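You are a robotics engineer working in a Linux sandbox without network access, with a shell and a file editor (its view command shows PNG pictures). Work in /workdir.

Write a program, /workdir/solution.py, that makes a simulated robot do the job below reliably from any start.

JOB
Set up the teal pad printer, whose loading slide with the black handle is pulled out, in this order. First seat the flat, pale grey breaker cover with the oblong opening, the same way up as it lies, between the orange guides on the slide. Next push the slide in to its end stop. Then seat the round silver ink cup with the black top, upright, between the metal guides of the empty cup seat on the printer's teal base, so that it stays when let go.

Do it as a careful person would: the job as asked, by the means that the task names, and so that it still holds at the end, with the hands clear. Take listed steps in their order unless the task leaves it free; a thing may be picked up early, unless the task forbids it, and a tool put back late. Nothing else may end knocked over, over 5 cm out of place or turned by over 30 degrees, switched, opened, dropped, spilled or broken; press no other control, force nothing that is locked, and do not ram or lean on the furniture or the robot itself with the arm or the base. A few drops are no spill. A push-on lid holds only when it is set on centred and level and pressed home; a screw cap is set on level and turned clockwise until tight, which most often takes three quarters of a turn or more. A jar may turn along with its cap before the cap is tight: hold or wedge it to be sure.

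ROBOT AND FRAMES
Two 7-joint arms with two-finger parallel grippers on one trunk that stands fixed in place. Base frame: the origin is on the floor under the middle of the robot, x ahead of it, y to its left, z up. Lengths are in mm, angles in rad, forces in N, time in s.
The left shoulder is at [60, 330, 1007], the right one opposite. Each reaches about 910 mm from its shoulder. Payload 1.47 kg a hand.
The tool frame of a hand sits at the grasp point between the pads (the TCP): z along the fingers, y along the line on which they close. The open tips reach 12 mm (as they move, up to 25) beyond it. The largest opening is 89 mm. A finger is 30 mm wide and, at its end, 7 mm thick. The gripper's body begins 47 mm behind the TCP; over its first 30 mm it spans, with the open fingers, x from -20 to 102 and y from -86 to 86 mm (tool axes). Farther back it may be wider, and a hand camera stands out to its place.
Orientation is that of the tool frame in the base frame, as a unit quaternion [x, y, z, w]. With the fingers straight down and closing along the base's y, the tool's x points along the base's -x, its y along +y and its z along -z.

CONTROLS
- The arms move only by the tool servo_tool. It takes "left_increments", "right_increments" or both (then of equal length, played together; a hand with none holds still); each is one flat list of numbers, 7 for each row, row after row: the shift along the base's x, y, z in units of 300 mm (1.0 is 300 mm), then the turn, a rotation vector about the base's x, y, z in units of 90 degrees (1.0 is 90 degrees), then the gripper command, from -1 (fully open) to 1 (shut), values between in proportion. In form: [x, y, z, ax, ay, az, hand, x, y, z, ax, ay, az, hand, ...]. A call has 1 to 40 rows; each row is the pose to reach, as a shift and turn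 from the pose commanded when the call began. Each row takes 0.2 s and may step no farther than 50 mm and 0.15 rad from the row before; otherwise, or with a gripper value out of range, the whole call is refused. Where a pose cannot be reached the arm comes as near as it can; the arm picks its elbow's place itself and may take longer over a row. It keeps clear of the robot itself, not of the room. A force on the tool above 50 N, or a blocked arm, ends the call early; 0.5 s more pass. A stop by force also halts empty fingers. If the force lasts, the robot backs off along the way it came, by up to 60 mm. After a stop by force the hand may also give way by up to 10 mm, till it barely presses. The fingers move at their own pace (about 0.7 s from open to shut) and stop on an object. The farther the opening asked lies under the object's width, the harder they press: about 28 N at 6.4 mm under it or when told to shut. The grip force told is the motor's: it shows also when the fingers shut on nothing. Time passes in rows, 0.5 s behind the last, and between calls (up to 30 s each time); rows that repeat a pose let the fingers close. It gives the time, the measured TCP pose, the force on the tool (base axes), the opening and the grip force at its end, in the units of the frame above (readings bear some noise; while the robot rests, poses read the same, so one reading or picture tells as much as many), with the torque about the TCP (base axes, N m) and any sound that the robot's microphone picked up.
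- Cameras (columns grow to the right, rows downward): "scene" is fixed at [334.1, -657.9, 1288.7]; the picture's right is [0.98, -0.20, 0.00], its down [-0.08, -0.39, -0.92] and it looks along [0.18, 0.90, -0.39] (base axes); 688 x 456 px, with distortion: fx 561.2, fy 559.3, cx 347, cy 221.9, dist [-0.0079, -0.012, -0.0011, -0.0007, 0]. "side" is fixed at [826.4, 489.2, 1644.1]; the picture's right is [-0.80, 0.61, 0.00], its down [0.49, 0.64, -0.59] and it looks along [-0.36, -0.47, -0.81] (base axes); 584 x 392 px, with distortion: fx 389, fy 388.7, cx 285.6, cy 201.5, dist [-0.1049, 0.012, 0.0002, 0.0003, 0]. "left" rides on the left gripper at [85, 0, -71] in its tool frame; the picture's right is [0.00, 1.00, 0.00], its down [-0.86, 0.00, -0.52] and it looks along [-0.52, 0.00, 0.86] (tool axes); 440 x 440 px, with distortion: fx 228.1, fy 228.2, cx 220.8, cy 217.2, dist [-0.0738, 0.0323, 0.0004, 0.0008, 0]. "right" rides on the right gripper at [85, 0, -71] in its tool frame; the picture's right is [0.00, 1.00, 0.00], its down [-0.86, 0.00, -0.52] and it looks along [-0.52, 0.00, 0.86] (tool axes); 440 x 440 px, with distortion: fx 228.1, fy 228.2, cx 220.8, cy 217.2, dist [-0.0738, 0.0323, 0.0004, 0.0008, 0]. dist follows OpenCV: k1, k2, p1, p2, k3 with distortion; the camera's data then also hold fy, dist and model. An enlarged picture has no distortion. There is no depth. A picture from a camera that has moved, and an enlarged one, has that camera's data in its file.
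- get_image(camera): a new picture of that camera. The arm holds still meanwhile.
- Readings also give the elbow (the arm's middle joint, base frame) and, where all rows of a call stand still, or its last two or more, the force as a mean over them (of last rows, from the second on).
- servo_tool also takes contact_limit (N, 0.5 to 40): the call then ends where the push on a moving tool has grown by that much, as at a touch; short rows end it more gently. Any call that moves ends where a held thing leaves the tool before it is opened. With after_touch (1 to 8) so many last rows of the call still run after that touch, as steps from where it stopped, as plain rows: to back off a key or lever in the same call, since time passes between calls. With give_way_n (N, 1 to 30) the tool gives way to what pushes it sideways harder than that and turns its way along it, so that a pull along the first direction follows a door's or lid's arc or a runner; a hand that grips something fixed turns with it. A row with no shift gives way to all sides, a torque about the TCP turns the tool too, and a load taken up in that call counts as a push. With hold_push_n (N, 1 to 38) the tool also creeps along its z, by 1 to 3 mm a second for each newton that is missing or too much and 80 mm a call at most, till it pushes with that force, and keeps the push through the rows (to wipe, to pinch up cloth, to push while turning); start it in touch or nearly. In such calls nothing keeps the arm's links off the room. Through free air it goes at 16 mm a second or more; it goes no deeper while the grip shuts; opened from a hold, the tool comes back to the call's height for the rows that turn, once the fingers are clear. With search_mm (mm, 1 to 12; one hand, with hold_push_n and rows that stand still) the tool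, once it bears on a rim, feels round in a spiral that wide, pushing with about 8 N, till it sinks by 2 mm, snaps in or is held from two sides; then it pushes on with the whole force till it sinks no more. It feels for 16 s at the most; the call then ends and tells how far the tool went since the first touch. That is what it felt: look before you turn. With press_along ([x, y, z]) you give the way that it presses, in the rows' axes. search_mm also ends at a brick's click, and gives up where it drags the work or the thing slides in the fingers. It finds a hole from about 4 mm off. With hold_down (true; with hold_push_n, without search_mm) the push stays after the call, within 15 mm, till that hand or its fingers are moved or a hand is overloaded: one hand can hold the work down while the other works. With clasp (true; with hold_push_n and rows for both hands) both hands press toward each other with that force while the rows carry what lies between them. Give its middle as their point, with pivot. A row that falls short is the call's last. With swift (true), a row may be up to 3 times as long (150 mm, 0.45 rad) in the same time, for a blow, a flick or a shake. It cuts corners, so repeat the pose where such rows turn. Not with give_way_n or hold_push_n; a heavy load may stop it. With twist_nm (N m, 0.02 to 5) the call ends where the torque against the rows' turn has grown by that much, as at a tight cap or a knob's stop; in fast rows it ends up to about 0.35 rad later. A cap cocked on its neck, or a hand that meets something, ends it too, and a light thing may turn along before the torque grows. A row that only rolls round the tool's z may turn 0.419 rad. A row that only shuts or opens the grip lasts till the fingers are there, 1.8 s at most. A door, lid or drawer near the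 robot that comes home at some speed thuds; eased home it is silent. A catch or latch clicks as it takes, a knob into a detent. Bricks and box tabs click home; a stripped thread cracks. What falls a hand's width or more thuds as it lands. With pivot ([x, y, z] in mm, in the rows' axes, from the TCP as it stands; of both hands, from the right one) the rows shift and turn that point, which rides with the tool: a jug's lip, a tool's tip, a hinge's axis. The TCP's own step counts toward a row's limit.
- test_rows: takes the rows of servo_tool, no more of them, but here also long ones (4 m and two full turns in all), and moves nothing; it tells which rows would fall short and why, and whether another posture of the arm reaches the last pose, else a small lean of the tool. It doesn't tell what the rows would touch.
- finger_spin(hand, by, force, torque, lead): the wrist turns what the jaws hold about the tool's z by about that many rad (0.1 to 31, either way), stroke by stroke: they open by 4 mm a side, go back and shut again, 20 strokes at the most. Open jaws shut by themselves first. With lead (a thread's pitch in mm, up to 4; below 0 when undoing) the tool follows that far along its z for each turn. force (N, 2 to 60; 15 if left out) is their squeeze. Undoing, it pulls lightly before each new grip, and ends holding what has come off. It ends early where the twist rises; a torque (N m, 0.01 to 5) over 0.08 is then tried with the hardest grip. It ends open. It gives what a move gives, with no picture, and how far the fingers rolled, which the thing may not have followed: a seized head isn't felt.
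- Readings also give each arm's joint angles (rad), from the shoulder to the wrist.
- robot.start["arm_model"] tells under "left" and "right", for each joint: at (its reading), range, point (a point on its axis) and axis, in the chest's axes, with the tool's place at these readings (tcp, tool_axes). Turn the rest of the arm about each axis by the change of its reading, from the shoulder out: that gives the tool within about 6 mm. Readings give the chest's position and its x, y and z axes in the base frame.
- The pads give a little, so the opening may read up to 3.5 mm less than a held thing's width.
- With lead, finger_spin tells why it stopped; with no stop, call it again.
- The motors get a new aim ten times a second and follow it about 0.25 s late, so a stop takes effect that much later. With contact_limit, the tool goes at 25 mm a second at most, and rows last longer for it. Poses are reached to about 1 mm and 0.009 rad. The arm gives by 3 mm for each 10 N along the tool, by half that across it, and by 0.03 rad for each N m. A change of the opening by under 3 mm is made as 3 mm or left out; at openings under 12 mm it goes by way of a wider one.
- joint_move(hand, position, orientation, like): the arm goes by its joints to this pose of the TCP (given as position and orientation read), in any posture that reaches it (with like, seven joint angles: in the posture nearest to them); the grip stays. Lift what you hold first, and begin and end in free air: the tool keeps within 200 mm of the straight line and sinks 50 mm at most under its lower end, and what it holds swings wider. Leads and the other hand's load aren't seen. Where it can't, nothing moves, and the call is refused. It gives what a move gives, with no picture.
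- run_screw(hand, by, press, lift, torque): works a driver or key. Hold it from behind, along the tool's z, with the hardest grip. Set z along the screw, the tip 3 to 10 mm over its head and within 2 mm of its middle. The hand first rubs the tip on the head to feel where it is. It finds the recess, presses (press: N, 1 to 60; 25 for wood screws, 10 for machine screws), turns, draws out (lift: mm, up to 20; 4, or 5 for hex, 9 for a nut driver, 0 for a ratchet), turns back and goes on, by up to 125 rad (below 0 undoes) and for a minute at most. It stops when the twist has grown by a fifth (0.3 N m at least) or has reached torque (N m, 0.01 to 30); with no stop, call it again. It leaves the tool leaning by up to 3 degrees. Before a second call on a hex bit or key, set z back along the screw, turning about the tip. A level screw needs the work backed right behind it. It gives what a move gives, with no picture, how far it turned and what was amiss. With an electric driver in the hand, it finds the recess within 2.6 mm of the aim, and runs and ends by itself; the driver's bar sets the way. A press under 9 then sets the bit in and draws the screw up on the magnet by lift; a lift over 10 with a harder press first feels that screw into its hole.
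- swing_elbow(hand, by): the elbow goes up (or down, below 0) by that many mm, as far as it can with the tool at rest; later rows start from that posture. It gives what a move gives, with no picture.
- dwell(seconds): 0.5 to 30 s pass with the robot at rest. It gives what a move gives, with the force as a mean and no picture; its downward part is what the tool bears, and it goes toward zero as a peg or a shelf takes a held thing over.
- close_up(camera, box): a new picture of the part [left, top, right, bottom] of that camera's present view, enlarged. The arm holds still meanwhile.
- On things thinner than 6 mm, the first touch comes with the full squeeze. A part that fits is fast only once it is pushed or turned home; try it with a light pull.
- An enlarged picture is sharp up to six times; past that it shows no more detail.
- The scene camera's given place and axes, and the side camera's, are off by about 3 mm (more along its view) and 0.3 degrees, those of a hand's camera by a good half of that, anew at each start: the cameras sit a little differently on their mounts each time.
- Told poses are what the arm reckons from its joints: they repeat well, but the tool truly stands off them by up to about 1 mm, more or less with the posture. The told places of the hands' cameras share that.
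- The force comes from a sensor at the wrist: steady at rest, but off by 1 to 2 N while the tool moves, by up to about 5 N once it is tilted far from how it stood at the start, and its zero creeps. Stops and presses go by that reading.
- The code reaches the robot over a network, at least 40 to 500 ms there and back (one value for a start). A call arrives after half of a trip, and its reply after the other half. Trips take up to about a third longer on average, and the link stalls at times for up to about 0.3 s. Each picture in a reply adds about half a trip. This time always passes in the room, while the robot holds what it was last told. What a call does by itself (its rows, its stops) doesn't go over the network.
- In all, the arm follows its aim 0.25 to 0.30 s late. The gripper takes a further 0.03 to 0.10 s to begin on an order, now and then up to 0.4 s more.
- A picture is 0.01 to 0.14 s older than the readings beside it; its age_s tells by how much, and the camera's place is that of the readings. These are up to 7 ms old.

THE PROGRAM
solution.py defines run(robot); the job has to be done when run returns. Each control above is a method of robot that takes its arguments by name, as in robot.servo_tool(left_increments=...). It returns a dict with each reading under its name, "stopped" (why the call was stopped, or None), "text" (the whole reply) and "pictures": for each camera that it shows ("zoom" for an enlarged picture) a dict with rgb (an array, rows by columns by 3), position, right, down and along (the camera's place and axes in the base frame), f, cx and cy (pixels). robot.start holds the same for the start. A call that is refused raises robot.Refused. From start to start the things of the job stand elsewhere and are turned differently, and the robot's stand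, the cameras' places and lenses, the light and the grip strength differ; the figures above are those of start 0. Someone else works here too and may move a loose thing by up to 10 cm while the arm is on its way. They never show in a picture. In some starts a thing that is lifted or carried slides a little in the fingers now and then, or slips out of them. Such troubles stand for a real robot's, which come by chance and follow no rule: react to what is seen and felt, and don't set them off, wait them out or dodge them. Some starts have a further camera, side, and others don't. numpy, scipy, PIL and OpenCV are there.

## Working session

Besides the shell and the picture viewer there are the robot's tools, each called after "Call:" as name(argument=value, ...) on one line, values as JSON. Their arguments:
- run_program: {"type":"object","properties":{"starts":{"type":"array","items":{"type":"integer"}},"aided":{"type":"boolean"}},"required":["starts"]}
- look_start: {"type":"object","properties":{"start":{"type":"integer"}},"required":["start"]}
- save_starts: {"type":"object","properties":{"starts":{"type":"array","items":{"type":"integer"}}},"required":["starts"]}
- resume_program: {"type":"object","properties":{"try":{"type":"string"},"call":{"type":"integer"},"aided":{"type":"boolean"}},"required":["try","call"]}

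Start 0 reads:
clock: 0.0
left_position: [352.1, 171.5, 1112.1]
left_orientation: [0.0, 1.0, 0.001, -0.001]
left_ft_force: [0.0, 0.0, 0.0]
left_torque: [0.0, 0.0, 0.0]
left_grip_width: 88.7
left_grasp_force: 0.1
left_joint angles: [1.045, -0.529, -0.389, 2.072, -0.192, 1.569, -2.435]
left_elbow: [24.0, 432.0, 1285.1]
right_position: [381.3, -88.7, 1167.3]
right_orientation: [0.0, 1.0, 0.0, 0.0]
right_ft_force: [0.0, 0.0, 0.0]
right_torque: [0.0, 0.0, 0.0]
right_grip_width: 88.7
right_grasp_force: 0.1
right_joint angles: [0.719, -0.204, -0.063, 1.679, -0.012, 1.665, -2.485]
right_elbow: [55.9, -338.0, 1305.1]
chest position: [0.0, -0.1, 1006.9]
chest axes: [[1.0, -0.0002, 0.0], [0.0002, 1.0, 0.0], [0.0, 0.0, 1.0]]
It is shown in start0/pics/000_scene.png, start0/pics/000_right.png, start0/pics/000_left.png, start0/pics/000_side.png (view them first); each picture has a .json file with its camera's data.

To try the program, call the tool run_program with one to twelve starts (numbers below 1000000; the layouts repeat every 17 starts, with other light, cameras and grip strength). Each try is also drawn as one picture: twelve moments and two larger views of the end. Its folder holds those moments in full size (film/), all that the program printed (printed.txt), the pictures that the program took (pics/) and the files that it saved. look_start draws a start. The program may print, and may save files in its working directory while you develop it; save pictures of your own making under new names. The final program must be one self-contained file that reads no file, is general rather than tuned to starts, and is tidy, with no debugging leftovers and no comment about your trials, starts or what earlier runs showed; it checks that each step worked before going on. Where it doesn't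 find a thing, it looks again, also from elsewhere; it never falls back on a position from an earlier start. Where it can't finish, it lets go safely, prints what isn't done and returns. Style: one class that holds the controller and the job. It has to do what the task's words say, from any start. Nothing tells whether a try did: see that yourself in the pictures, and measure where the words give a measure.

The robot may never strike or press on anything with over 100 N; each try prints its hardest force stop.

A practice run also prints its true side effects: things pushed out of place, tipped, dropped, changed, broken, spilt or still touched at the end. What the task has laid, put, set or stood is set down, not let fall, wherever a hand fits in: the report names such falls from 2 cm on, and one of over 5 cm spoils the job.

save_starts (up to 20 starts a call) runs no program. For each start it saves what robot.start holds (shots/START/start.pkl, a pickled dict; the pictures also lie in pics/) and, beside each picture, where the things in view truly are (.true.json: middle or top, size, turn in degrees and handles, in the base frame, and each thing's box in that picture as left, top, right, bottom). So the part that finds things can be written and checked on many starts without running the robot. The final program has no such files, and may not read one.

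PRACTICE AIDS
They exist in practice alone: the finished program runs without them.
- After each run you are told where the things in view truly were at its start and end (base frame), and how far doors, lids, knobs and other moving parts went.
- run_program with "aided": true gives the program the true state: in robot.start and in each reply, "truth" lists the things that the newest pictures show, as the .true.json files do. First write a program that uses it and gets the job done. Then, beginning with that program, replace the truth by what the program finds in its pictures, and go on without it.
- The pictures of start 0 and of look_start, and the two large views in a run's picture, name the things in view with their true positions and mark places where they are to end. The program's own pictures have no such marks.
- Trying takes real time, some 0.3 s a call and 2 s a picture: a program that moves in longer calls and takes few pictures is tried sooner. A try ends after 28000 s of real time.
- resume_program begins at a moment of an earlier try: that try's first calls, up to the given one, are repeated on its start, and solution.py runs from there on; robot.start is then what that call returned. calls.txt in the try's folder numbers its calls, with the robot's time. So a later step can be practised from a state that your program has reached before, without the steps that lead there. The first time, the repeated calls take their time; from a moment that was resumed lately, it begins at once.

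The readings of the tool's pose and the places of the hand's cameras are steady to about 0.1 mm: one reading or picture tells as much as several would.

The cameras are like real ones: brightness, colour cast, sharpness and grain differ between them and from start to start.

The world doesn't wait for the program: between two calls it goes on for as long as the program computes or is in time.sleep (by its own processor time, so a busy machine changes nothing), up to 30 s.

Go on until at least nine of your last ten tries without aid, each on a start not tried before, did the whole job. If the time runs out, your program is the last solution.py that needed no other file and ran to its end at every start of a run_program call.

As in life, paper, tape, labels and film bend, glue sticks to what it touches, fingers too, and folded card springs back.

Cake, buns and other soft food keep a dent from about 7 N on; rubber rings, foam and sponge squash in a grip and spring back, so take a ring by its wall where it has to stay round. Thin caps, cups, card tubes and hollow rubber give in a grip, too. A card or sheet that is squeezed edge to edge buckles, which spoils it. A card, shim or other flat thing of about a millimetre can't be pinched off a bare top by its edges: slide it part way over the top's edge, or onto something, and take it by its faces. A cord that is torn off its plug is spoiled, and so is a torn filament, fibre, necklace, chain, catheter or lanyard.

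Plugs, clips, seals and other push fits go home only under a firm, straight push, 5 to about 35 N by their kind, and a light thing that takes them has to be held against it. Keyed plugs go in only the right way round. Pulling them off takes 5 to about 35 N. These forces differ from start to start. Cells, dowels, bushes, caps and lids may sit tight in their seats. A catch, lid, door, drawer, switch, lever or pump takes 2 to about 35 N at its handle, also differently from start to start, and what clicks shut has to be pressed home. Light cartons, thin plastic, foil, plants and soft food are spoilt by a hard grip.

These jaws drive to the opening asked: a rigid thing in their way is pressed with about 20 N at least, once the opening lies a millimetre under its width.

```bash
cd /workdir; ls -laR . | head -60; cat start0/pics/*.json | head -150; nproc; free -g; python3 -V
```

```text
.:
total 16
drwxr-xr-x  4 agent agent 4096 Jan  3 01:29 .
drwxr-xr-x 22 root  root  4096 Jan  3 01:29 ..
drwxr-xr-x  2 agent agent 4096 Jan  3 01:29 pics
drwxr-xr-x  3 agent agent 4096 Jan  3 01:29 start0

./pics:
total 8
drwxr-xr-x 2 agent agent 4096 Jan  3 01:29 .
drwxr-xr-x 4 agent agent 4096 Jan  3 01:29 ..

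./start0:
total 12
drwxr-xr-x 3 agent agent 4096 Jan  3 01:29 .
drwxr-xr-x 4 agent agent 4096 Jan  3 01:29 ..
drwxr-xr-x 2 agent agent 4096 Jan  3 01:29 pics

./start0/pics:
total 1336
drwxr-xr-x 2 agent agent   4096 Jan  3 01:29 .
drwxr-xr-x 3 agent agent   4096 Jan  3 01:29 ..
-rw-r--r-- 1 agent agent    271 Jan  1  1970 000_left.json
-rw-r--r-- 1 agent agent 237352 Jan  1  1970 000_left.png
-rw-r--r-- 1 agent agent    270 Jan  1  1970 000_right.json
-rw-r--r-- 1 agent agent 233734 Jan  1  1970 000_right.png
-rw-r--r-- 1 agent agent    277 Jan  1  1970 000_scene.json
-rw-r--r-- 1 agent agent 484107 Jan  1  1970 000_scene.png
-rw-r--r-- 1 agent agent    273 Jan  1  1970 000_side.json
-rw-r--r-- 1 agent agent 377607 Jan  1  1970 000_side.png
{"position": [267.6, 171.2, 1183.4], "right": [-0.001, 1.0, 0.0034], "down": [0.8564, -0.0008, 0.5162], "along": [0.5162, 0.0035, -0.8564], "f": 228.1, "cx": 220.8, "cy": 217.2, "fy": 228.2, "dist": [-0.0738, 0.0323, 0.0004, 0.0008, 0], "model": "radial", "age_s": 0.014}{"position": [295.7, -88.9, 1238.1], "right": [-0.0006, 1.0, 0.0016], "down": [0.8554, -0.0003, 0.518], "along": [0.518, 0.0017, -0.8554], "f": 228.1, "cx": 220.8, "cy": 217.2, "fy": 228.2, "dist": [-0.0738, 0.0323, 0.0004, 0.0008, 0], "model": "radial", "age_s": 0.016}{"position": [334.1, -657.9, 1288.7], "right": [0.9805, -0.1968, 0.0], "down": [-0.0776, -0.3868, -0.9189], "along": [0.1808, 0.9009, -0.3945], "f": 561.2, "cx": 347.0, "cy": 221.9, "fy": 559.3, "dist": [-0.0079, -0.012, -0.0011, -0.0007, 0], "model": "radial", "age_s": 0.041}{"position": [826.4, 489.2, 1644.1], "right": [-0.7951, 0.6065, 0.0], "down": [0.4903, 0.6427, -0.5888], "along": [-0.3571, -0.4681, -0.8083], "f": 389.0, "cx": 285.6, "cy": 201.5, "fy": 388.7, "dist": [-0.1049, 0.012, 0.0002, 0.0003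, 0], "model": "radial", "age_s": 0.078}2
               total        used        free      shared  buff/cache   available
Mem:               3           0           3           0           0           3
Swap:              0           0           0
Python 3.13.15
```

View /workdir/start0/pics/000_scene.png

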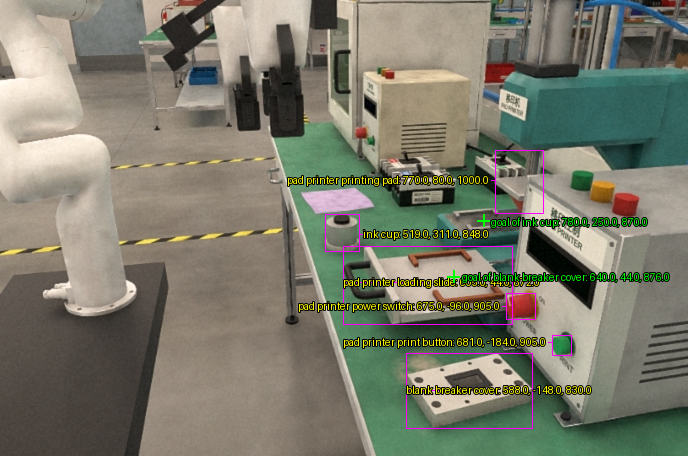

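View /workdir/start0/pics/000_right.png

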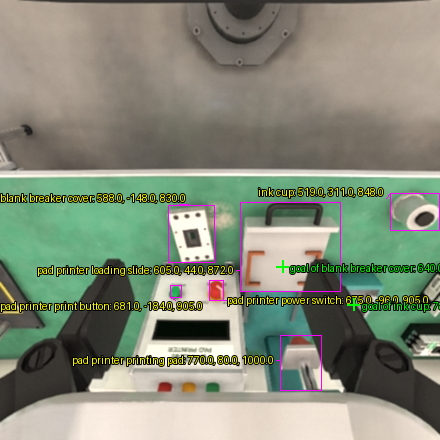

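View /workdir/start0/pics/000_left.png

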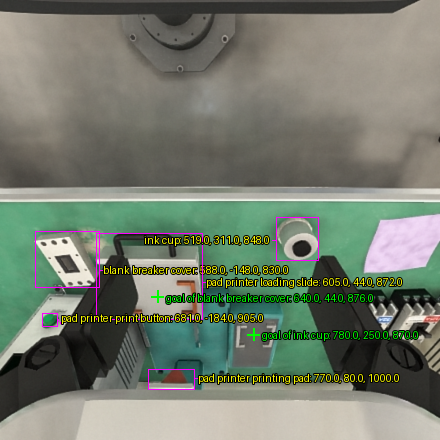

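View /workdir/start0/pics/000_side.png

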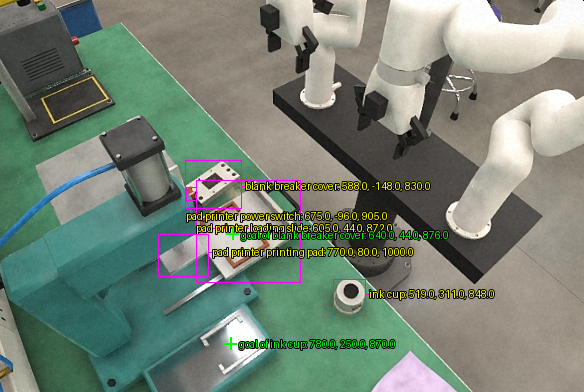

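Call:
save_starts(starts=[0,1,2,3,4,5,6,7,8,9,10,11,12,13,14,15,16])

```text
shots/0: start.pkl, pics/000_scene.true.json, pics/000_right.true.json, pics/000_left.true.json, pics/000_side.true.json
shots/1: start.pkl, pics/000_scene.true.json, pics/000_right.true.json, pics/000_left.true.json, pics/000_side.true.json
shots/2: start.pkl, pics/000_scene.true.json, pics/000_right.true.json, pics/000_left.true.json, pics/000_side.true.json
shots/3: start.pkl, pics/000_scene.true.json, pics/000_right.true.json, pics/000_left.true.json, pics/000_side.true.json
shots/4: start.pkl, pics/000_scene.true.json, pics/000_right.true.json, pics/000_left.true.json, pics/000_side.true.json
shots/5: start.pkl, pics/000_scene.true.json, pics/000_right.true.json, pics/000_left.true.json, pics/000_side.true.json
shots/6: start.pkl, pics/000_scene.true.json, pics/000_right.true.json, pics/000_left.true.json, pics/000_side.true.json
shots/7: start.pkl, pics/000_scene.true.json, pics/000_right.true.json, pics/000_left.true.json, pics/000_side.true.json
shots/8: start.pkl, pics/000_scene.true.json, pics/000_right.true.json, pics/000_left.true.json, pics/000_side.true.json
shots/9: start.pkl, pics/000_scene.true.json, pics/000_right.true.json, pics/000_left.true.json, pics/000_side.true.json
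shots/10: start.pkl, pics/000_scene.true.json, pics/000_right.true.json, pics/000_left.true.json, pics/000_side.true.json
shots/11: start.pkl, pics/000_scene.true.json, pics/000_right.true.json, pics/000_left.true.json, pics/000_side.true.json
shots/12: start.pkl, pics/000_scene.true.json, pics/000_right.true.json, pics/000_left.true.json, pics/000_side.true.json
shots/13: start.pkl, pics/000_scene.true.json, pics/000_right.true.json, pics/000_left.true.json, pics/000_side.true.json
shots/14: start.pkl, pics/000_scene.true.json, pics/000_right.true.json, pics/000_left.true.json, pics/000_side.true.json
shots/15: start.pkl, pics/000_scene.true.json, pics/000_right.true.json, pics/000_left.true.json, pics/000_side.true.json
shots/16: start.pkl, pics/000_scene.true.json, pics/000_right.true.json, pics/000_left.true.json, pics/000_side.true.json
```

```bash
cd /workdir; ls shots/0 shots/0/pics; cat shots/0/pics/000_scene.true.json; echo; python3 -c "
import pickle
s=pickle.load(open('shots/0/start.pkl','rb'))
for k,v in s.items():
    if k=='pictures':
        for c,p in v.items(): print(c,{a:(b if a!='rgb' else b.shape) for a,b in p.items()})
    else: print(k,':',v)
"; pip list 2>/dev/null
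```

```text
shots/0:
pics
start.pkl

shots/0/pics:
000_left.json
000_left.png
000_left.true.json
000_right.json
000_right.png
000_right.true.json
000_scene.json
000_scene.png
000_scene.true.json
000_side.json
000_side.png
000_side.true.json
{"time_s": 0.0, "things": [{"name": "blank breaker cover", "centre": [588.0, -148.0, 830.0], "size": [75.0, 130.0, 20.0], "yaw": 98.0, "tilt": 0, "foot_top_z": [820.0, 840.0], "box": [406, 353, 532, 428]}, {"name": "pad printer fixture", "top": [640.0, 44.0, 876.0], "size": [136.0, 81.0], "yaw": -90.0}, {"name": "pad printer loading slide", "centre": [605.0, 44.0, 872.0], "handles": [[482.0, 44.0, 888.0]], "moves": "slides", "axis": [-1.0, 0.0, 0.0], "now": 130.0, "shut_open": [0.0, 130.0], "box": [343, 246, 512, 324]}, {"name": "ink cup", "centre": [519.0, 311.0, 848.0], "size": [66.0, 66.0, 56.0], "yaw": 168.0, "tilt": 0, "foot_top_z": [820.0, 876.0], "box": [325, 214, 359, 251]}, {"name": "ink cup seat", "top": [780.0, 250.0, 870.0], "size": [72.0, 72.0], "yaw": -90.0}, {"name": "pad printer power switch", "centre": [675.0, -96.0, 905.0], "handles": [[672.0, -96.0, 905.0]], "moves": "turns", "axis": [1.0, 0.0, 0.0], "pivot": [690.0, -96.0, 905.0], "now": 0.0, "shut_open": [0.0, 90.0], "box": [506, 293, 535, 319]}, {"name": "pad printer print button", "centre": [681.0, -184.0, 905.0], "handles": [[675.0, -184.0, 905.0]], "moves": "slides", "axis": [1.0, 0.0, 0.0], "now": -0.0, "shut_open": [0.0, 2.0], "box": [552, 335, 571, 355]}, {"name": "pad printer printing pad", "centre": [770.0, 80.0, 1000.0], "moves": "slides", "axis": [0.0, 0.0, -1.0], "now": -0.0, "shut_open": [0.0, 70.0], "box": [495, 150, 543, 213]}]}
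stopped : None
text : clock: 0.0
left_position: [352.1, 171.5, 1112.1]
left_orientation: [0.0, 1.0, 0.001, -0.001]
left_ft_force: [0.0, 0.0, 0.0]
left_torque: [0.0, 0.0, 0.0]
left_grip_width: 88.7
left_grasp_force: 0.1
left_joint angles: [1.045, -0.529, -0.389, 2.072, -0.192, 1.569, -2.435]
left_elbow: [24.0, 432.0, 1285.1]
right_position: [381.3, -88.7, 1167.3]
right_orientation: [0.0, 1.0, 0.0, 0.0]
right_ft_force: [0.0, 0.0, 0.0]
right_torque: [0.0, 0.0, 0.0]
right_grip_width: 88.7
right_grasp_force: 0.1
right_joint angles: [0.719, -0.204, -0.063, 1.679, -0.012, 1.665, -2.485]
right_elbow: [55.9, -338.0, 1305.1]
chest position: [0.0, -0.1, 1006.9]
chest axes: [[1.0, -0.0002, 0.0], [0.0002, 1.0, 0.0], [0.0, 0.0, 1.0]]
clock : 0.0
left_position : [352.1, 171.5, 1112.1]
left_orientation : [0.0, 1.0, 0.001, -0.001]
left_ft_force : [0.0, 0.0, 0.0]
left_torque : [0.0, 0.0, 0.0]
left_grip_width : 88.7
left_grasp_force : 0.1
left_joint angles : [1.045, -0.529, -0.389, 2.072, -0.192, 1.569, -2.435]
left_elbow : [24.0, 432.0, 1285.1]
right_position : [381.3, -88.7, 1167.3]
right_orientation : [0.0, 1.0, 0.0, 0.0]
right_ft_force : [0.0, 0.0, 0.0]
right_torque : [0.0, 0.0, 0.0]
right_grip_width : 88.7
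right_grasp_force : 0.1
right_joint angles : [0.719, -0.204, -0.063, 1.679, -0.012, 1.665, -2.485]
right_elbow : [55.9, -338.0, 1305.1]
chest position : [0.0, -0.1, 1006.9]
chest axes : [[1.0, -0.0002, 0.0], [0.0002, 1.0, 0.0], [0.0, 0.0, 1.0]]
scene {'position': array([ 334.1, -657.9, 1288.7]), 'right': array([ 0.9805, -0.1968,  0.    ]), 'down': array([-0.0776, -0.3868, -0.9189]), 'along': array([ 0.1808,  0.9009, -0.3945]), 'f': 561.2, 'cx': 347.0, 'cy': 221.9, 'fy': 559.3, 'dist': array([-0.0079, -0.012 , -0.0011, -0.0007,  0.    ]), 'model': 'radial', 'age_s': 0.041, 'rgb': (456, 688, 3)}
right {'position': array([ 295.7,  -88.9, 1238.1]), 'right': array([-6.0e-04,  1.0e+00,  1.6e-03]), 'down': array([ 8.554e-01, -3.000e-04,  5.180e-01]), 'along': array([ 0.518 ,  0.0017, -0.8554]), 'f': 228.1, 'cx': 220.8, 'cy': 217.2, 'fy': 228.2, 'dist': array([-0.0738,  0.0323,  0.0004,  0.0008,  0.    ]), 'model': 'radial', 'age_s': 0.016, 'rgb': (440, 440, 3)}
left {'position': array([ 267.6,  171.2, 1183.4]), 'right': array([-0.001 ,  1.    ,  0.0034]), 'down': array([ 8.564e-01, -8.000e-04,  5.162e-01]), 'along': array([ 0.5162,  0.0035, -0.8564]), 'f': 228.1, 'cx': 220.8, 'cy': 217.2, 'fy': 228.2, 'dist': array([-0.0738,  0.0323,  0.0004,  0.0008,  0.    ]), 'model': 'radial', 'age_s': 0.014, 'rgb': (440, 440, 3)}
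side {'position': array([ 826.4,  489.2, 1644.1]), 'right': array([-0.7951,  0.6065,  0.    ]), 'down': array([ 0.4903,  0.6427, -0.5888]), 'along': array([-0.3571, -0.4681, -0.8083]), 'f': 389.0, 'cx': 285.6, 'cy': 201.5, 'fy': 388.7, 'dist': array([-0.1049,  0.012 ,  0.0002,  0.0003,  0.    ]), 'model': 'radial', 'age_s': 0.078, 'rgb': (392, 584, 3)}
arm_model : {'left': {'at': [1.0451, -0.52866, -0.38868, 2.07083, -0.19268, 1.5687, -2.43473], 'range': [[-3.05433, 3.05433], [-2.02458, 2.05949], [-3.05433, 3.05433], [-0.05236, 3.15905], [-3.05433, 3.05433], [-1.65806, 3.10669], [-3.05433, 3.05433]], 'point': [[60.0, 330.0, 0.0], [60.0, 330.0, 0.0], [-14.2, 457.8, 253.0], [24.1, 431.5, 277.5], [294.6, 220.4, 352.1], [294.6, 220.4, 352.1], [352.3, 171.2, 254.9]], 'axis': [[0.0, 0.0, -1.0], [0.865, 0.5018, 0.0], [0.2531, -0.4363, -0.8635], [0.6363, 0.7474, -0.1912], [-0.7609, 0.6489, 0.0044], [0.6489, 0.7609, 0.0003], [0.0016, -0.0017, 1.0]], 'slides': [False, False, False, False, False, False, False], 'tcp': [352.0, 171.5, 105.1], 'tool_axes': [[-1.0, -0.0007, 0.0016], [-0.0007, 1.0, 0.0017], [-0.0016, 0.0017, -1.0]]}, 'right': {'at': [0.71873, -0.20385, -0.06248, 1.67936, -0.01292, 1.66539, -2.48587], 'range': [[-3.05433, 3.05433], [-2.02458, 2.05949], [-3.05433, 3.05433], [-0.05236, 3.15905], [-3.05433, 3.05433], [-1.65806, 3.10669], [-3.05433, 3.05433]], 'point': [[60.0, -330.0, 0.0], [60.0, -330.0, 0.0], [15.3, -369.1, 286.9], [56.1, -337.8, 297.5], [321.0, -135.0, 407.1], [321.0, -135.0, 407.1], [381.3, -88.6, 310.2]], 'axis': [[0.0, 0.0, 1.0], [-0.6585, 0.7526, 0.0], [-0.1524, -0.1333, 0.9793], [-0.6111, 0.7914, 0.0127], [0.7887, 0.6075, 0.0948], [-0.6102, 0.7922, -0.0002], [0.0004, 0.0, -1.0]], 'slides': [False, False, False, False, False, False, False], 'tcp': [381.3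, -88.6, 160.4], 'tool_axes': [[-1.0, -0.0006, -0.0004], [-0.0006, 1.0, 0.0], [0.0004, 0.0, -1.0]]}}
```

```bash
cd /workdir; cat > summ.py <<'E'
import json,glob,pickle,sys
import numpy as np
for s in map(int,sys.argv[1:]):
    T={}
    for f in glob.glob(f'shots/{s}/pics/*.true.json'):
        for t in json.load(open(f))['things']: T[t['name']]=t
    st=pickle.load(open(f'shots/{s}/start.pkl','rb'))
    print('---',s,list(st['pictures']),'L',st['left_position'],'R',st['right_position'],'chest',st['chest position'],'scene',st['pictures']['scene']['position'])
    for n,t in T.items():
        if 'button' in n or 'switch' in n: print('  ',n,t['centre']); continue
        print('  ',n,{k:v for k,v in t.items() if k not in('name','box','moves')})
E
python3 summ.py $(seq 0 16); python3 -c "import cv2,scipy,numpy,PIL;print(cv2.__version__,scipy.__version__,numpy.__version__)"; python3 -c "import matplotlib"
```

```text
--- 0 ['scene', 'right', 'left', 'side'] L [352.1, 171.5, 1112.1] R [381.3, -88.7, 1167.3] chest [0.0, -0.1, 1006.9] scene [ 334.1 -657.9 1288.7]
   blank breaker cover {'centre': [588.0, -148.0, 830.0], 'size': [75.0, 130.0, 20.0], 'yaw': 98.0, 'tilt': 0, 'foot_top_z': [820.0, 840.0]}
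   pad printer fixture {'top': [640.0, 44.0, 876.0], 'size': [136.0, 81.0], 'yaw': -90.0}
   pad printer loading slide {'centre': [605.0, 44.0, 872.0], 'handles': [[482.0, 44.0, 888.0]], 'axis': [-1.0, 0.0, 0.0], 'now': 130.0, 'shut_open': [0.0, 130.0]}
   ink cup {'centre': [519.0, 311.0, 848.0], 'size': [66.0, 66.0, 56.0], 'yaw': 168.0, 'tilt': 0, 'foot_top_z': [820.0, 876.0]}
   ink cup seat {'top': [780.0, 250.0, 870.0], 'size': [72.0, 72.0], 'yaw': -90.0}
   pad printer power switch [675.0, -96.0, 905.0]
   pad printer print button [681.0, -184.0, 905.0]
   pad printer printing pad {'centre': [770.0, 80.0, 1000.0], 'axis': [0.0, 0.0, -1.0], 'now': -0.0, 'shut_open': [0.0, 70.0]}
--- 1 ['scene', 'right', 'left', 'side'] L [343.4, 188.0, 1111.5] R [385.3, -65.1, 1150.0] chest [-0.0, 0.0, 1007.1] scene [1018.1  756.9 1291. ]
   blank breaker cover {'centre': [636.0, -225.0, 830.0], 'size': [75.0, 130.0, 20.0], 'yaw': -17.0, 'tilt': 0, 'foot_top_z': [820.0, 840.0]}
   pad printer fixture {'top': [690.0, 94.0, 876.0], 'size': [136.0, 81.0], 'yaw': -90.0}
   pad printer loading slide {'centre': [655.0, 94.0, 872.0], 'handles': [[532.0, 94.0, 888.0]], 'axis': [-1.0, 0.0, 0.0], 'now': 130.0, 'shut_open': [0.0, 130.0]}
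   ink cup {'centre': [574.0, 378.0, 848.0], 'size': [66.0, 66.0, 56.0], 'yaw': 154.0, 'tilt': 0, 'foot_top_z': [820.0, 876.0]}
   ink cup seat {'top': [830.0, 300.0, 870.0], 'size': [72.0, 72.0], 'yaw': -90.0}
   pad printer power switch [725.0, -46.0, 905.0]
   pad printer print button [731.0, -134.0, 905.0]
--- 2 ['scene', 'right', 'left', 'side'] L [362.6, 149.4, 1139.2] R [342.5, -188.9, 1142.2] chest [0.2, 0.1, 1007.1] scene [ 694.5  715.6 1333.8]
   blank breaker cover {'centre': [574.0, -308.0, 830.0], 'size': [75.0, 130.0, 20.0], 'yaw': 14.0, 'tilt': 0, 'foot_top_z': [820.0, 840.0]}
   pad printer fixture {'top': [640.0, -6.0, 876.0], 'size': [136.0, 81.0], 'yaw': -90.0}
   pad printer loading slide {'centre': [605.0, -6.0, 872.0], 'handles': [[482.0, -6.0, 888.0]], 'axis': [-1.0, 0.0, 0.0], 'now': 130.0, 'shut_open': [0.0, 130.0]}
   ink cup {'centre': [483.0, -82.0, 848.0], 'size': [66.0, 66.0, 56.0], 'yaw': -92.0, 'tilt': 0, 'foot_top_z': [820.0, 876.0]}
   ink cup seat {'top': [780.0, 200.0, 870.0], 'size': [72.0, 72.0], 'yaw': -90.0}
   pad printer power switch [675.0, -146.0, 905.0]
   pad printer print button [681.0, -234.0, 905.0]
   pad printer printing pad {'centre': [770.0, 30.0, 1000.0], 'axis': [0.0, 0.0, -1.0], 'now': -0.0, 'shut_open': [0.0, 70.0]}
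--- 3 ['scene', 'right', 'left', 'side'] L [319.5, 226.6, 1185.4] R [388.0, -52.5, 1110.4] chest [-0.1, 0.0, 1007.0] scene [ -24.  -843.1 1333. ]
   blank breaker cover {'centre': [543.0, -93.0, 830.0], 'size': [75.0, 130.0, 20.0], 'yaw': 122.0, 'tilt': 0, 'foot_top_z': [820.0, 840.0]}
   pad printer fixture {'top': [640.0, 44.0, 876.0], 'size': [136.0, 81.0], 'yaw': -90.0}
   pad printer loading slide {'centre': [605.0, 44.0, 872.0], 'handles': [[482.0, 44.0, 888.0]], 'axis': [-1.0, 0.0, 0.0], 'now': 130.0, 'shut_open': [0.0, 130.0]}
   ink cup {'centre': [493.0, 371.0, 848.0], 'size': [66.0, 66.0, 56.0], 'yaw': 4.0, 'tilt': 0, 'foot_top_z': [820.0, 876.0]}
   ink cup seat {'top': [780.0, 250.0, 870.0], 'size': [72.0, 72.0], 'yaw': -90.0}
   pad printer power switch [675.0, -96.0, 905.0]
   pad printer print button [681.0, -184.0, 905.0]
   pad printer printing pad {'centre': [770.0, 80.0, 1000.0], 'axis': [0.0, 0.0, -1.0], 'now': -0.0, 'shut_open': [0.0, 70.0]}
--- 4 ['scene', 'right', 'left', 'side'] L [378.7, 313.0, 1138.0] R [390.1, -35.9, 1193.0] chest [0.1, 0.1, 1007.0] scene [ 309.8  810.7 1334.6]
   blank breaker cover {'centre': [618.0, -102.0, 830.0], 'size': [75.0, 130.0, 20.0], 'yaw': -41.0, 'tilt': 0, 'foot_top_z': [820.0, 840.0]}
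   pad printer fixture {'top': [690.0, 94.0, 876.0], 'size': [136.0, 81.0], 'yaw': -90.0}
   pad printer loading slide {'centre': [655.0, 94.0, 872.0], 'handles': [[532.0, 94.0, 888.0]], 'axis': [-1.0, 0.0, 0.0], 'now': 130.0, 'shut_open': [0.0, 130.0]}
   ink cup {'centre': [539.0, 353.0, 848.0], 'size': [66.0, 66.0, 56.0], 'yaw': -5.0, 'tilt': 0, 'foot_top_z': [820.0, 876.0]}
   ink cup seat {'top': [830.0, 300.0, 870.0], 'size': [72.0, 72.0], 'yaw': -90.0}
   pad printer power switch [725.0, -46.0, 905.0]
--- 5 ['scene', 'right', 'left', 'side'] L [349.0, 177.4, 1170.3] R [379.5, -95.8, 1184.5] chest [-0.0, 0.0, 1007.1] scene [ 950.6  673.  1297. ]
   blank breaker cover {'centre': [541.0, -315.0, 830.0], 'size': [75.0, 130.0, 20.0], 'yaw': -177.0, 'tilt': 0, 'foot_top_z': [820.0, 840.0]}
   pad printer fixture {'top': [640.0, 44.0, 876.0], 'size': [136.0, 81.0], 'yaw': -90.0}
   pad printer loading slide {'centre': [605.0, 44.0, 872.0], 'handles': [[482.0, 44.0, 888.0]], 'axis': [-1.0, 0.0, 0.0], 'now': 130.0, 'shut_open': [0.0, 130.0]}
   ink cup {'centre': [508.0, 177.0, 848.0], 'size': [66.0, 66.0, 56.0], 'yaw': -29.0, 'tilt': 0, 'foot_top_z': [820.0, 876.0]}
   ink cup seat {'top': [780.0, 250.0, 870.0], 'size': [72.0, 72.0], 'yaw': -90.0}
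   pad printer power switch [675.0, -96.0, 905.0]
   pad printer print button [681.0, -184.0, 905.0]
--- 6 ['scene', 'right', 'left', 'side'] L [312.0, 236.3, 1185.3] R [383.8, -77.0, 1110.9] chest [0.1, -0.1, 1007.1] scene [  57.4 -978.7 1281. ]
   blank breaker cover {'centre': [549.0, -189.0, 830.0], 'size': [75.0, 130.0, 20.0], 'yaw': 71.0, 'tilt': 0, 'foot_top_z': [820.0, 840.0]}
   pad printer fixture {'top': [640.0, 45.0, 876.0], 'size': [136.0, 81.0], 'yaw': -90.0}
   pad printer loading slide {'centre': [605.0, 45.0, 872.0], 'handles': [[482.0, 45.0, 888.0]], 'axis': [-1.0, 0.0, 0.0], 'now': 130.0, 'shut_open': [0.0, 130.0]}
   ink cup {'centre': [552.0, 392.0, 848.0], 'size': [66.0, 66.0, 56.0], 'yaw': 103.0, 'tilt': 0, 'foot_top_z': [820.0, 876.0]}
   ink cup seat {'top': [780.0, 250.0, 870.0], 'size': [72.0, 72.0], 'yaw': -90.0}
   pad printer power switch [675.0, -96.0, 905.0]
   pad printer print button [681.0, -184.0, 905.0]
   pad printer printing pad {'centre': [770.0, 80.0, 1000.0], 'axis': [0.0, 0.0, -1.0], 'now': -0.0, 'shut_open': [0.0, 70.0]}
--- 7 ['scene', 'right', 'left', 'side'] L [336.5, 200.3, 1179.2] R [377.7, -106.2, 1147.3] chest [0.0, -0.1, 1006.9] scene [   6.4  618.1 1191. ]
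   blank breaker cover {'centre': [547.0, -177.0, 830.0], 'size': [75.0, 130.0, 20.0], 'yaw': 126.0, 'tilt': 0, 'foot_top_z': [820.0, 840.0]}
   pad printer fixture {'top': [640.0, -6.0, 876.0], 'size': [136.0, 81.0], 'yaw': -90.0}
   pad printer loading slide {'centre': [605.0, -6.0, 872.0], 'handles': [[482.0, -6.0, 888.0]], 'axis': [-1.0, 0.0, 0.0], 'now': 130.0, 'shut_open': [0.0, 130.0]}
   ink cup {'centre': [486.0, 224.0, 848.0], 'size': [66.0, 66.0, 56.0], 'yaw': -66.0, 'tilt': 0, 'foot_top_z': [820.0, 876.0]}
   ink cup seat {'top': [780.0, 200.0, 870.0], 'size': [72.0, 72.0], 'yaw': -90.0}
   pad printer power switch [675.0, -146.0, 905.0]
   pad printer print button [681.0, -234.0, 905.0]
   pad printer printing pad {'centre': [770.0, 30.0, 1000.0], 'axis': [0.0, 0.0, -1.0], 'now': -0.0, 'shut_open': [0.0, 70.0]}
--- 8 ['scene', 'right', 'left', 'side'] L [412.8, 208.9, 1139.3] R [362.8, -146.9, 1167.4] chest [0.1, 0.1, 1007.0] scene [ 140.2 -632.3 1236.7]
   blank breaker cover {'centre': [562.0, -128.0, 830.0], 'size': [75.0, 130.0, 20.0], 'yaw': -4.0, 'tilt': 0, 'foot_top_z': [820.0, 840.0]}
   pad printer fixture {'top': [640.0, -6.0, 876.0], 'size': [136.0, 81.0], 'yaw': -90.0}
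   pad printer loading slide {'centre': [605.0, -6.0, 872.0], 'handles': [[482.0, -6.0, 888.0]], 'axis': [-1.0, 0.0, 0.0], 'now': 130.0, 'shut_open': [0.0, 130.0]}
   ink cup {'centre': [575.0, 229.0, 848.0], 'size': [66.0, 66.0, 56.0], 'yaw': -112.0, 'tilt': 0, 'foot_top_z': [820.0, 876.0]}
   ink cup seat {'top': [780.0, 200.0, 870.0], 'size': [72.0, 72.0], 'yaw': -90.0}
   pad printer power switch [675.0, -146.0, 905.0]
   pad printer print button [681.0, -234.0, 905.0]
   pad printer printing pad {'centre': [770.0, 30.0, 1000.0], 'axis': [0.0, 0.0, -1.0], 'now': -0.0, 'shut_open': [0.0, 70.0]}
   thirty-two amp unmarked breaker handle {'centre': [741.0, 357.0, 893.0], 'handles': [[739.0, 357.0, 899.0]], 'axis': [0.04, 1.0, 0.0], 'pivot': [750.0, 357.0, 865.0], 'now': -18.0, 'shut_open': [-18.0, 18.0]}
--- 9 ['scene', 'right', 'left', 'side'] L [351.9, 171.3, 1141.5] R [377.4, -105.0, 1166.5] chest [0.2, 0.0, 1007.0] scene [1187.2  996.5 1423.8]
   blank breaker cover {'centre': [587.0, -229.0, 830.0], 'size': [75.0, 130.0, 20.0], 'yaw': 153.0, 'tilt': 0, 'foot_top_z': [820.0, 840.0]}
   pad printer fixture {'top': [640.0, 44.0, 876.0], 'size': [136.0, 81.0], 'yaw': -90.0}
   pad printer loading slide {'centre': [605.0, 44.0, 872.0], 'handles': [[482.0, 44.0, 888.0]], 'axis': [-1.0, 0.0, 0.0], 'now': 130.0, 'shut_open': [0.0, 130.0]}
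   ink cup {'centre': [490.0, 369.0, 848.0], 'size': [66.0, 66.0, 56.0], 'yaw': -145.0, 'tilt': 0, 'foot_top_z': [820.0, 876.0]}
   ink cup seat {'top': [780.0, 250.0, 870.0], 'size': [72.0, 72.0], 'yaw': -90.0}
   pad printer power switch [675.0, -96.0, 905.0]
   pad printer print button [681.0, -184.0, 905.0]
--- 10 ['scene', 'right', 'left', 'side'] L [388.5, 250.9, 1105.2] R [385.6, -65.8, 1146.6] chest [0.1, 0.1, 1007.0] scene [ 288.9 -747.4 1151.1]
   blank breaker cover {'centre': [541.0, -213.0, 830.0], 'size': [75.0, 130.0, 20.0], 'yaw': 125.0, 'tilt': 0, 'foot_top_z': [820.0, 840.0]}
   pad printer fixture {'top': [640.0, 94.0, 876.0], 'size': [136.0, 81.0], 'yaw': -90.0}
   pad printer loading slide {'centre': [605.0, 94.0, 872.0], 'handles': [[482.0, 94.0, 888.0]], 'axis': [-1.0, 0.0, 0.0], 'now': 130.0, 'shut_open': [0.0, 130.0]}
   ink cup {'centre': [555.0, 360.0, 848.0], 'size': [66.0, 66.0, 56.0], 'yaw': -49.0, 'tilt': 0, 'foot_top_z': [820.0, 876.0]}
   ink cup seat {'top': [780.0, 300.0, 870.0], 'size': [72.0, 72.0], 'yaw': -90.0}
   pad printer power switch [675.0, -46.0, 905.0]
   pad printer print button [681.0, -134.0, 905.0]
   pad printer printing pad {'centre': [770.0, 130.0, 1000.0], 'axis': [0.0, 0.0, -1.0], 'now': -0.0, 'shut_open': [0.0, 70.0]}
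   thirty-two amp unmarked breaker handle {'centre': [741.0, 418.0, 893.0], 'handles': [[739.0, 418.0, 899.0]], 'axis': [0.04, 1.0, 0.0], 'pivot': [750.0, 418.0, 865.0], 'now': -18.0, 'shut_open': [-18.0, 18.0]}
--- 11 ['scene', 'right', 'left', 'side'] L [418.5, 197.9, 1120.2] R [370.3, -128.0, 1096.3] chest [0.1, -0.0, 1007.0] scene [ 364.2 -680.3 1311. ]
   blank breaker cover {'centre': [580.0, -159.0, 830.0], 'size': [75.0, 130.0, 20.0], 'yaw': -117.0, 'tilt': 0, 'foot_top_z': [820.0, 840.0]}
   pad printer fixture {'top': [640.0, -6.0, 876.0], 'size': [136.0, 81.0], 'yaw': -90.0}
   pad printer loading slide {'centre': [605.0, -6.0, 872.0], 'handles': [[482.0, -6.0, 888.0]], 'axis': [-1.0, 0.0, 0.0], 'now': 130.0, 'shut_open': [0.0, 130.0]}
   ink cup {'centre': [485.0, 272.0, 848.0], 'size': [66.0, 66.0, 56.0], 'yaw': -20.0, 'tilt': 0, 'foot_top_z': [820.0, 876.0]}
   ink cup seat {'top': [780.0, 200.0, 870.0], 'size': [72.0, 72.0], 'yaw': -90.0}
   pad printer power switch [675.0, -146.0, 905.0]
   pad printer print button [681.0, -234.0, 905.0]
   pad printer printing pad {'centre': [770.0, 30.0, 1000.0], 'axis': [0.0, 0.0, -1.0], 'now': -0.0, 'shut_open': [0.0, 70.0]}
   thirty-two amp unmarked breaker handle {'centre': [741.0, 324.0, 893.0], 'handles': [[739.0, 324.0, 899.0]], 'axis': [0.04, 1.0, 0.0], 'pivot': [750.0, 324.0, 865.0], 'now': -18.0, 'shut_open': [-18.0, 18.0]}
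   lens cloth {'centre': [554.0, 498.0, 821.0], 'corners': [[628.0, 436.0, 824.0], [613.0, 573.0, 821.0], [476.0, 561.0, 824.0], [491.0, 424.0, 821.0]], 'top_z': 824.0, 'own_corners': [[476.0, 561.0, 824.0], [491.0, 424.0, 821.0], [628.0, 436.0, 824.0], [613.0, 573.0, 821.0]], 'lies_open': 1.0}
   unmarked circuit breaker {'centre': [750.0, 324.0, 852.0], 'size': [75.0, 130.0, 65.0], 'yaw': -92.0, 'tilt': 0, 'foot_top_z': [820.0, 885.0]}
--- 12 ['scene', 'right', 'left', 'side'] L [364.0, 144.8, 1092.3] R [372.4, -119.8, 1145.0] chest [-0.1, 0.2, 1007.0] scene [ 711.2  765.9 1325. ]
   blank breaker cover {'centre': [582.0, -264.0, 830.0], 'size': [75.0, 130.0, 20.0], 'yaw': -66.0, 'tilt': 0, 'foot_top_z': [820.0, 840.0]}
   pad printer fixture {'top': [640.0, 44.0, 876.0], 'size': [136.0, 81.0], 'yaw': -90.0}
   pad printer loading slide {'centre': [605.0, 44.0, 872.0], 'handles': [[482.0, 44.0, 888.0]], 'axis': [-1.0, 0.0, 0.0], 'now': 130.0, 'shut_open': [0.0, 130.0]}
   ink cup {'centre': [491.0, 161.0, 848.0], 'size': [66.0, 66.0, 56.0], 'yaw': 149.0, 'tilt': 0, 'foot_top_z': [820.0, 876.0]}
   ink cup seat {'top': [780.0, 250.0, 870.0], 'size': [72.0, 72.0], 'yaw': -90.0}
   pad printer power switch [675.0, -96.0, 905.0]
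   pad printer print button [681.0, -184.0, 905.0]
   pad printer printing pad {'centre': [770.0, 80.0, 1000.0], 'axis': [0.0, 0.0, -1.0], 'now': -0.0, 'shut_open': [0.0, 70.0]}
--- 13 ['scene', 'right', 'left', 'side'] L [368.9, 278.8, 1102.7] R [385.4, -69.7, 1109.1] chest [0.2, -0.1, 1006.8] scene [  67.5  777.8 1375.2]
   blank breaker cover {'centre': [573.0, -279.0, 830.0], 'size': [75.0, 130.0, 20.0], 'yaw': -121.0, 'tilt': 0, 'foot_top_z': [820.0, 840.0]}
   pad printer fixture {'top': [640.0, 94.0, 876.0], 'size': [136.0, 81.0], 'yaw': -90.0}
   pad printer loading slide {'centre': [605.0, 94.0, 872.0], 'handles': [[482.0, 94.0, 888.0]], 'axis': [-1.0, 0.0, 0.0], 'now': 130.0, 'shut_open': [0.0, 130.0]}
   ink cup {'centre': [507.0, 446.0, 848.0], 'size': [66.0, 66.0, 56.0], 'yaw': 8.0, 'tilt': 0, 'foot_top_z': [820.0, 876.0]}
   ink cup seat {'top': [780.0, 300.0, 870.0], 'size': [72.0, 72.0], 'yaw': -90.0}
   pad printer power switch [675.0, -46.0, 905.0]
   pad printer print button [681.0, -134.0, 905.0]
   pad printer printing pad {'centre': [770.0, 130.0, 1000.0], 'axis': [0.0, 0.0, -1.0], 'now': -0.0, 'shut_open': [0.0, 70.0]}
--- 14 ['scene', 'right', 'left', 'side'] L [389.7, 249.5, 1133.8] R [385.4, -70.8, 1159.6] chest [0.1, -0.1, 1007.2] scene [ 295.1  870.9 1252.9]
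   blank breaker cover {'centre': [583.0, -266.0, 830.0], 'size': [75.0, 130.0, 20.0], 'yaw': -103.0, 'tilt': 0, 'foot_top_z': [820.0, 840.0]}
   pad printer fixture {'top': [640.0, 94.0, 876.0], 'size': [136.0, 81.0], 'yaw': -90.0}
   pad printer loading slide {'centre': [605.0, 94.0, 872.0], 'handles': [[482.0, 94.0, 888.0]], 'axis': [-1.0, 0.0, 0.0], 'now': 130.0, 'shut_open': [0.0, 130.0]}
   ink cup {'centre': [607.0, 380.0, 848.0], 'size': [66.0, 66.0, 56.0], 'yaw': 151.0, 'tilt': 0, 'foot_top_z': [820.0, 876.0]}
   ink cup seat {'top': [780.0, 300.0, 870.0], 'size': [72.0, 72.0], 'yaw': -90.0}
   pad printer power switch [675.0, -46.0, 905.0]
   pad printer print button [681.0, -134.0, 905.0]
   pad printer printing pad {'centre': [770.0, 130.0, 1000.0], 'axis': [0.0, 0.0, -1.0], 'now': -0.0, 'shut_open': [0.0, 70.0]}
--- 15 ['scene', 'right', 'left', 'side'] L [391.1, 247.9, 1086.9] R [483.6, -81.3, 1110.1] chest [0.1, -0.1, 1007.0] scene [ 311.4 -780.  1253.7]
   blank breaker cover {'centre': [554.0, -274.0, 830.0], 'size': [75.0, 130.0, 20.0], 'yaw': -122.0, 'tilt': 0, 'foot_top_z': [820.0, 840.0]}
   pad printer fixture {'top': [640.0, 94.0, 876.0], 'size': [136.0, 81.0], 'yaw': -90.0}
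   pad printer loading slide {'centre': [605.0, 94.0, 872.0], 'handles': [[482.0, 94.0, 888.0]], 'axis': [-1.0, 0.0, 0.0], 'now': 130.0, 'shut_open': [0.0, 130.0]}
   ink cup {'centre': [492.0, 466.0, 848.0], 'size': [66.0, 66.0, 56.0], 'yaw': 159.0, 'tilt': 0, 'foot_top_z': [820.0, 876.0]}
   ink cup seat {'top': [780.0, 300.0, 870.0], 'size': [72.0, 72.0], 'yaw': -90.0}
   pad printer power switch [675.0, -46.0, 905.0]
   pad printer print button [681.0, -134.0, 905.0]
   pad printer printing pad {'centre': [770.0, 130.0, 1000.0], 'axis': [0.0, 0.0, -1.0], 'now': -0.0, 'shut_open': [0.0, 70.0]}
--- 16 ['scene', 'right', 'left', 'side'] L [412.5, 209.8, 1168.7] R [350.2, -174.8, 1165.8] chest [-0.1, 0.0, 1007.0] scene [ 918.3  665.7 1260.1]
   blank breaker cover {'centre': [564.0, -265.0, 830.0], 'size': [75.0, 130.0, 20.0], 'yaw': 149.0, 'tilt': 0, 'foot_top_z': [820.0, 840.0]}
   pad printer fixture {'top': [640.0, -6.0, 876.0], 'size': [136.0, 81.0], 'yaw': -90.0}
   pad printer loading slide {'centre': [605.0, -6.0, 872.0], 'handles': [[482.0, -6.0, 888.0]], 'axis': [-1.0, 0.0, 0.0], 'now': 130.0, 'shut_open': [0.0, 130.0]}
   ink cup {'centre': [499.0, 205.0, 848.0], 'size': [66.0, 66.0, 56.0], 'yaw': -163.0, 'tilt': 0, 'foot_top_z': [820.0, 876.0]}
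   ink cup seat {'top': [780.0, 200.0, 870.0], 'size': [72.0, 72.0], 'yaw': -90.0}
   pad printer power switch [675.0, -146.0, 905.0]
   pad printer print button [681.0, -234.0, 905.0]
   pad printer printing pad {'centre': [770.0, 30.0, 1000.0], 'axis': [0.0, 0.0, -1.0], 'now': -0.0, 'shut_open': [0.0, 70.0]}
4.12.0 1.16.1 2.3.5Traceback (most recent call last):
  File "<string>", line 1, in <module>
    import matplotlib
ModuleNotFoundError: No module named 'matplotlib'
```

```bash
cd /workdir; mkdir -p v; cat > mont.py <<'E'
import cv2,sys,numpy as np
def mont(ims,cols,out,labels=None):
    h=max(i.shape[0] for i in ims);w=max(i.shape[1] for i in ims)
    rows=(len(ims)+cols-1)//cols
    M=np.zeros((rows*h,cols*w,3),np.uint8)
    for k,i in enumerate(ims):
        y,x=k//cols*h,k%cols*w
        M[y:y+i.shape[0],x:x+i.shape[1]]=i
        if labels: cv2.putText(M,str(labels[k]),(x+4,y+18),0,0.6,(0,255,255),2)
    cv2.imwrite(out,M)
if __name__=='__main__':
    out,cols=sys.argv[1],int(sys.argv[2])
    fs=sys.argv[3:]
    mont([cv2.imread(f) for f in fs],cols,out,[f[-28:] for f in fs])
E
python3 mont.py v/a.png 3 $(for s in 0 1 2 3 4 5 6 7 8; do echo shots/$s/pics/000_scene.png; done)
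python3 mont.py v/b.png 3 $(for s in 9 10 11 12 13 14 15 16; do echo shots/$s/pics/000_scene.png; done)
```

```text
(no output)
```

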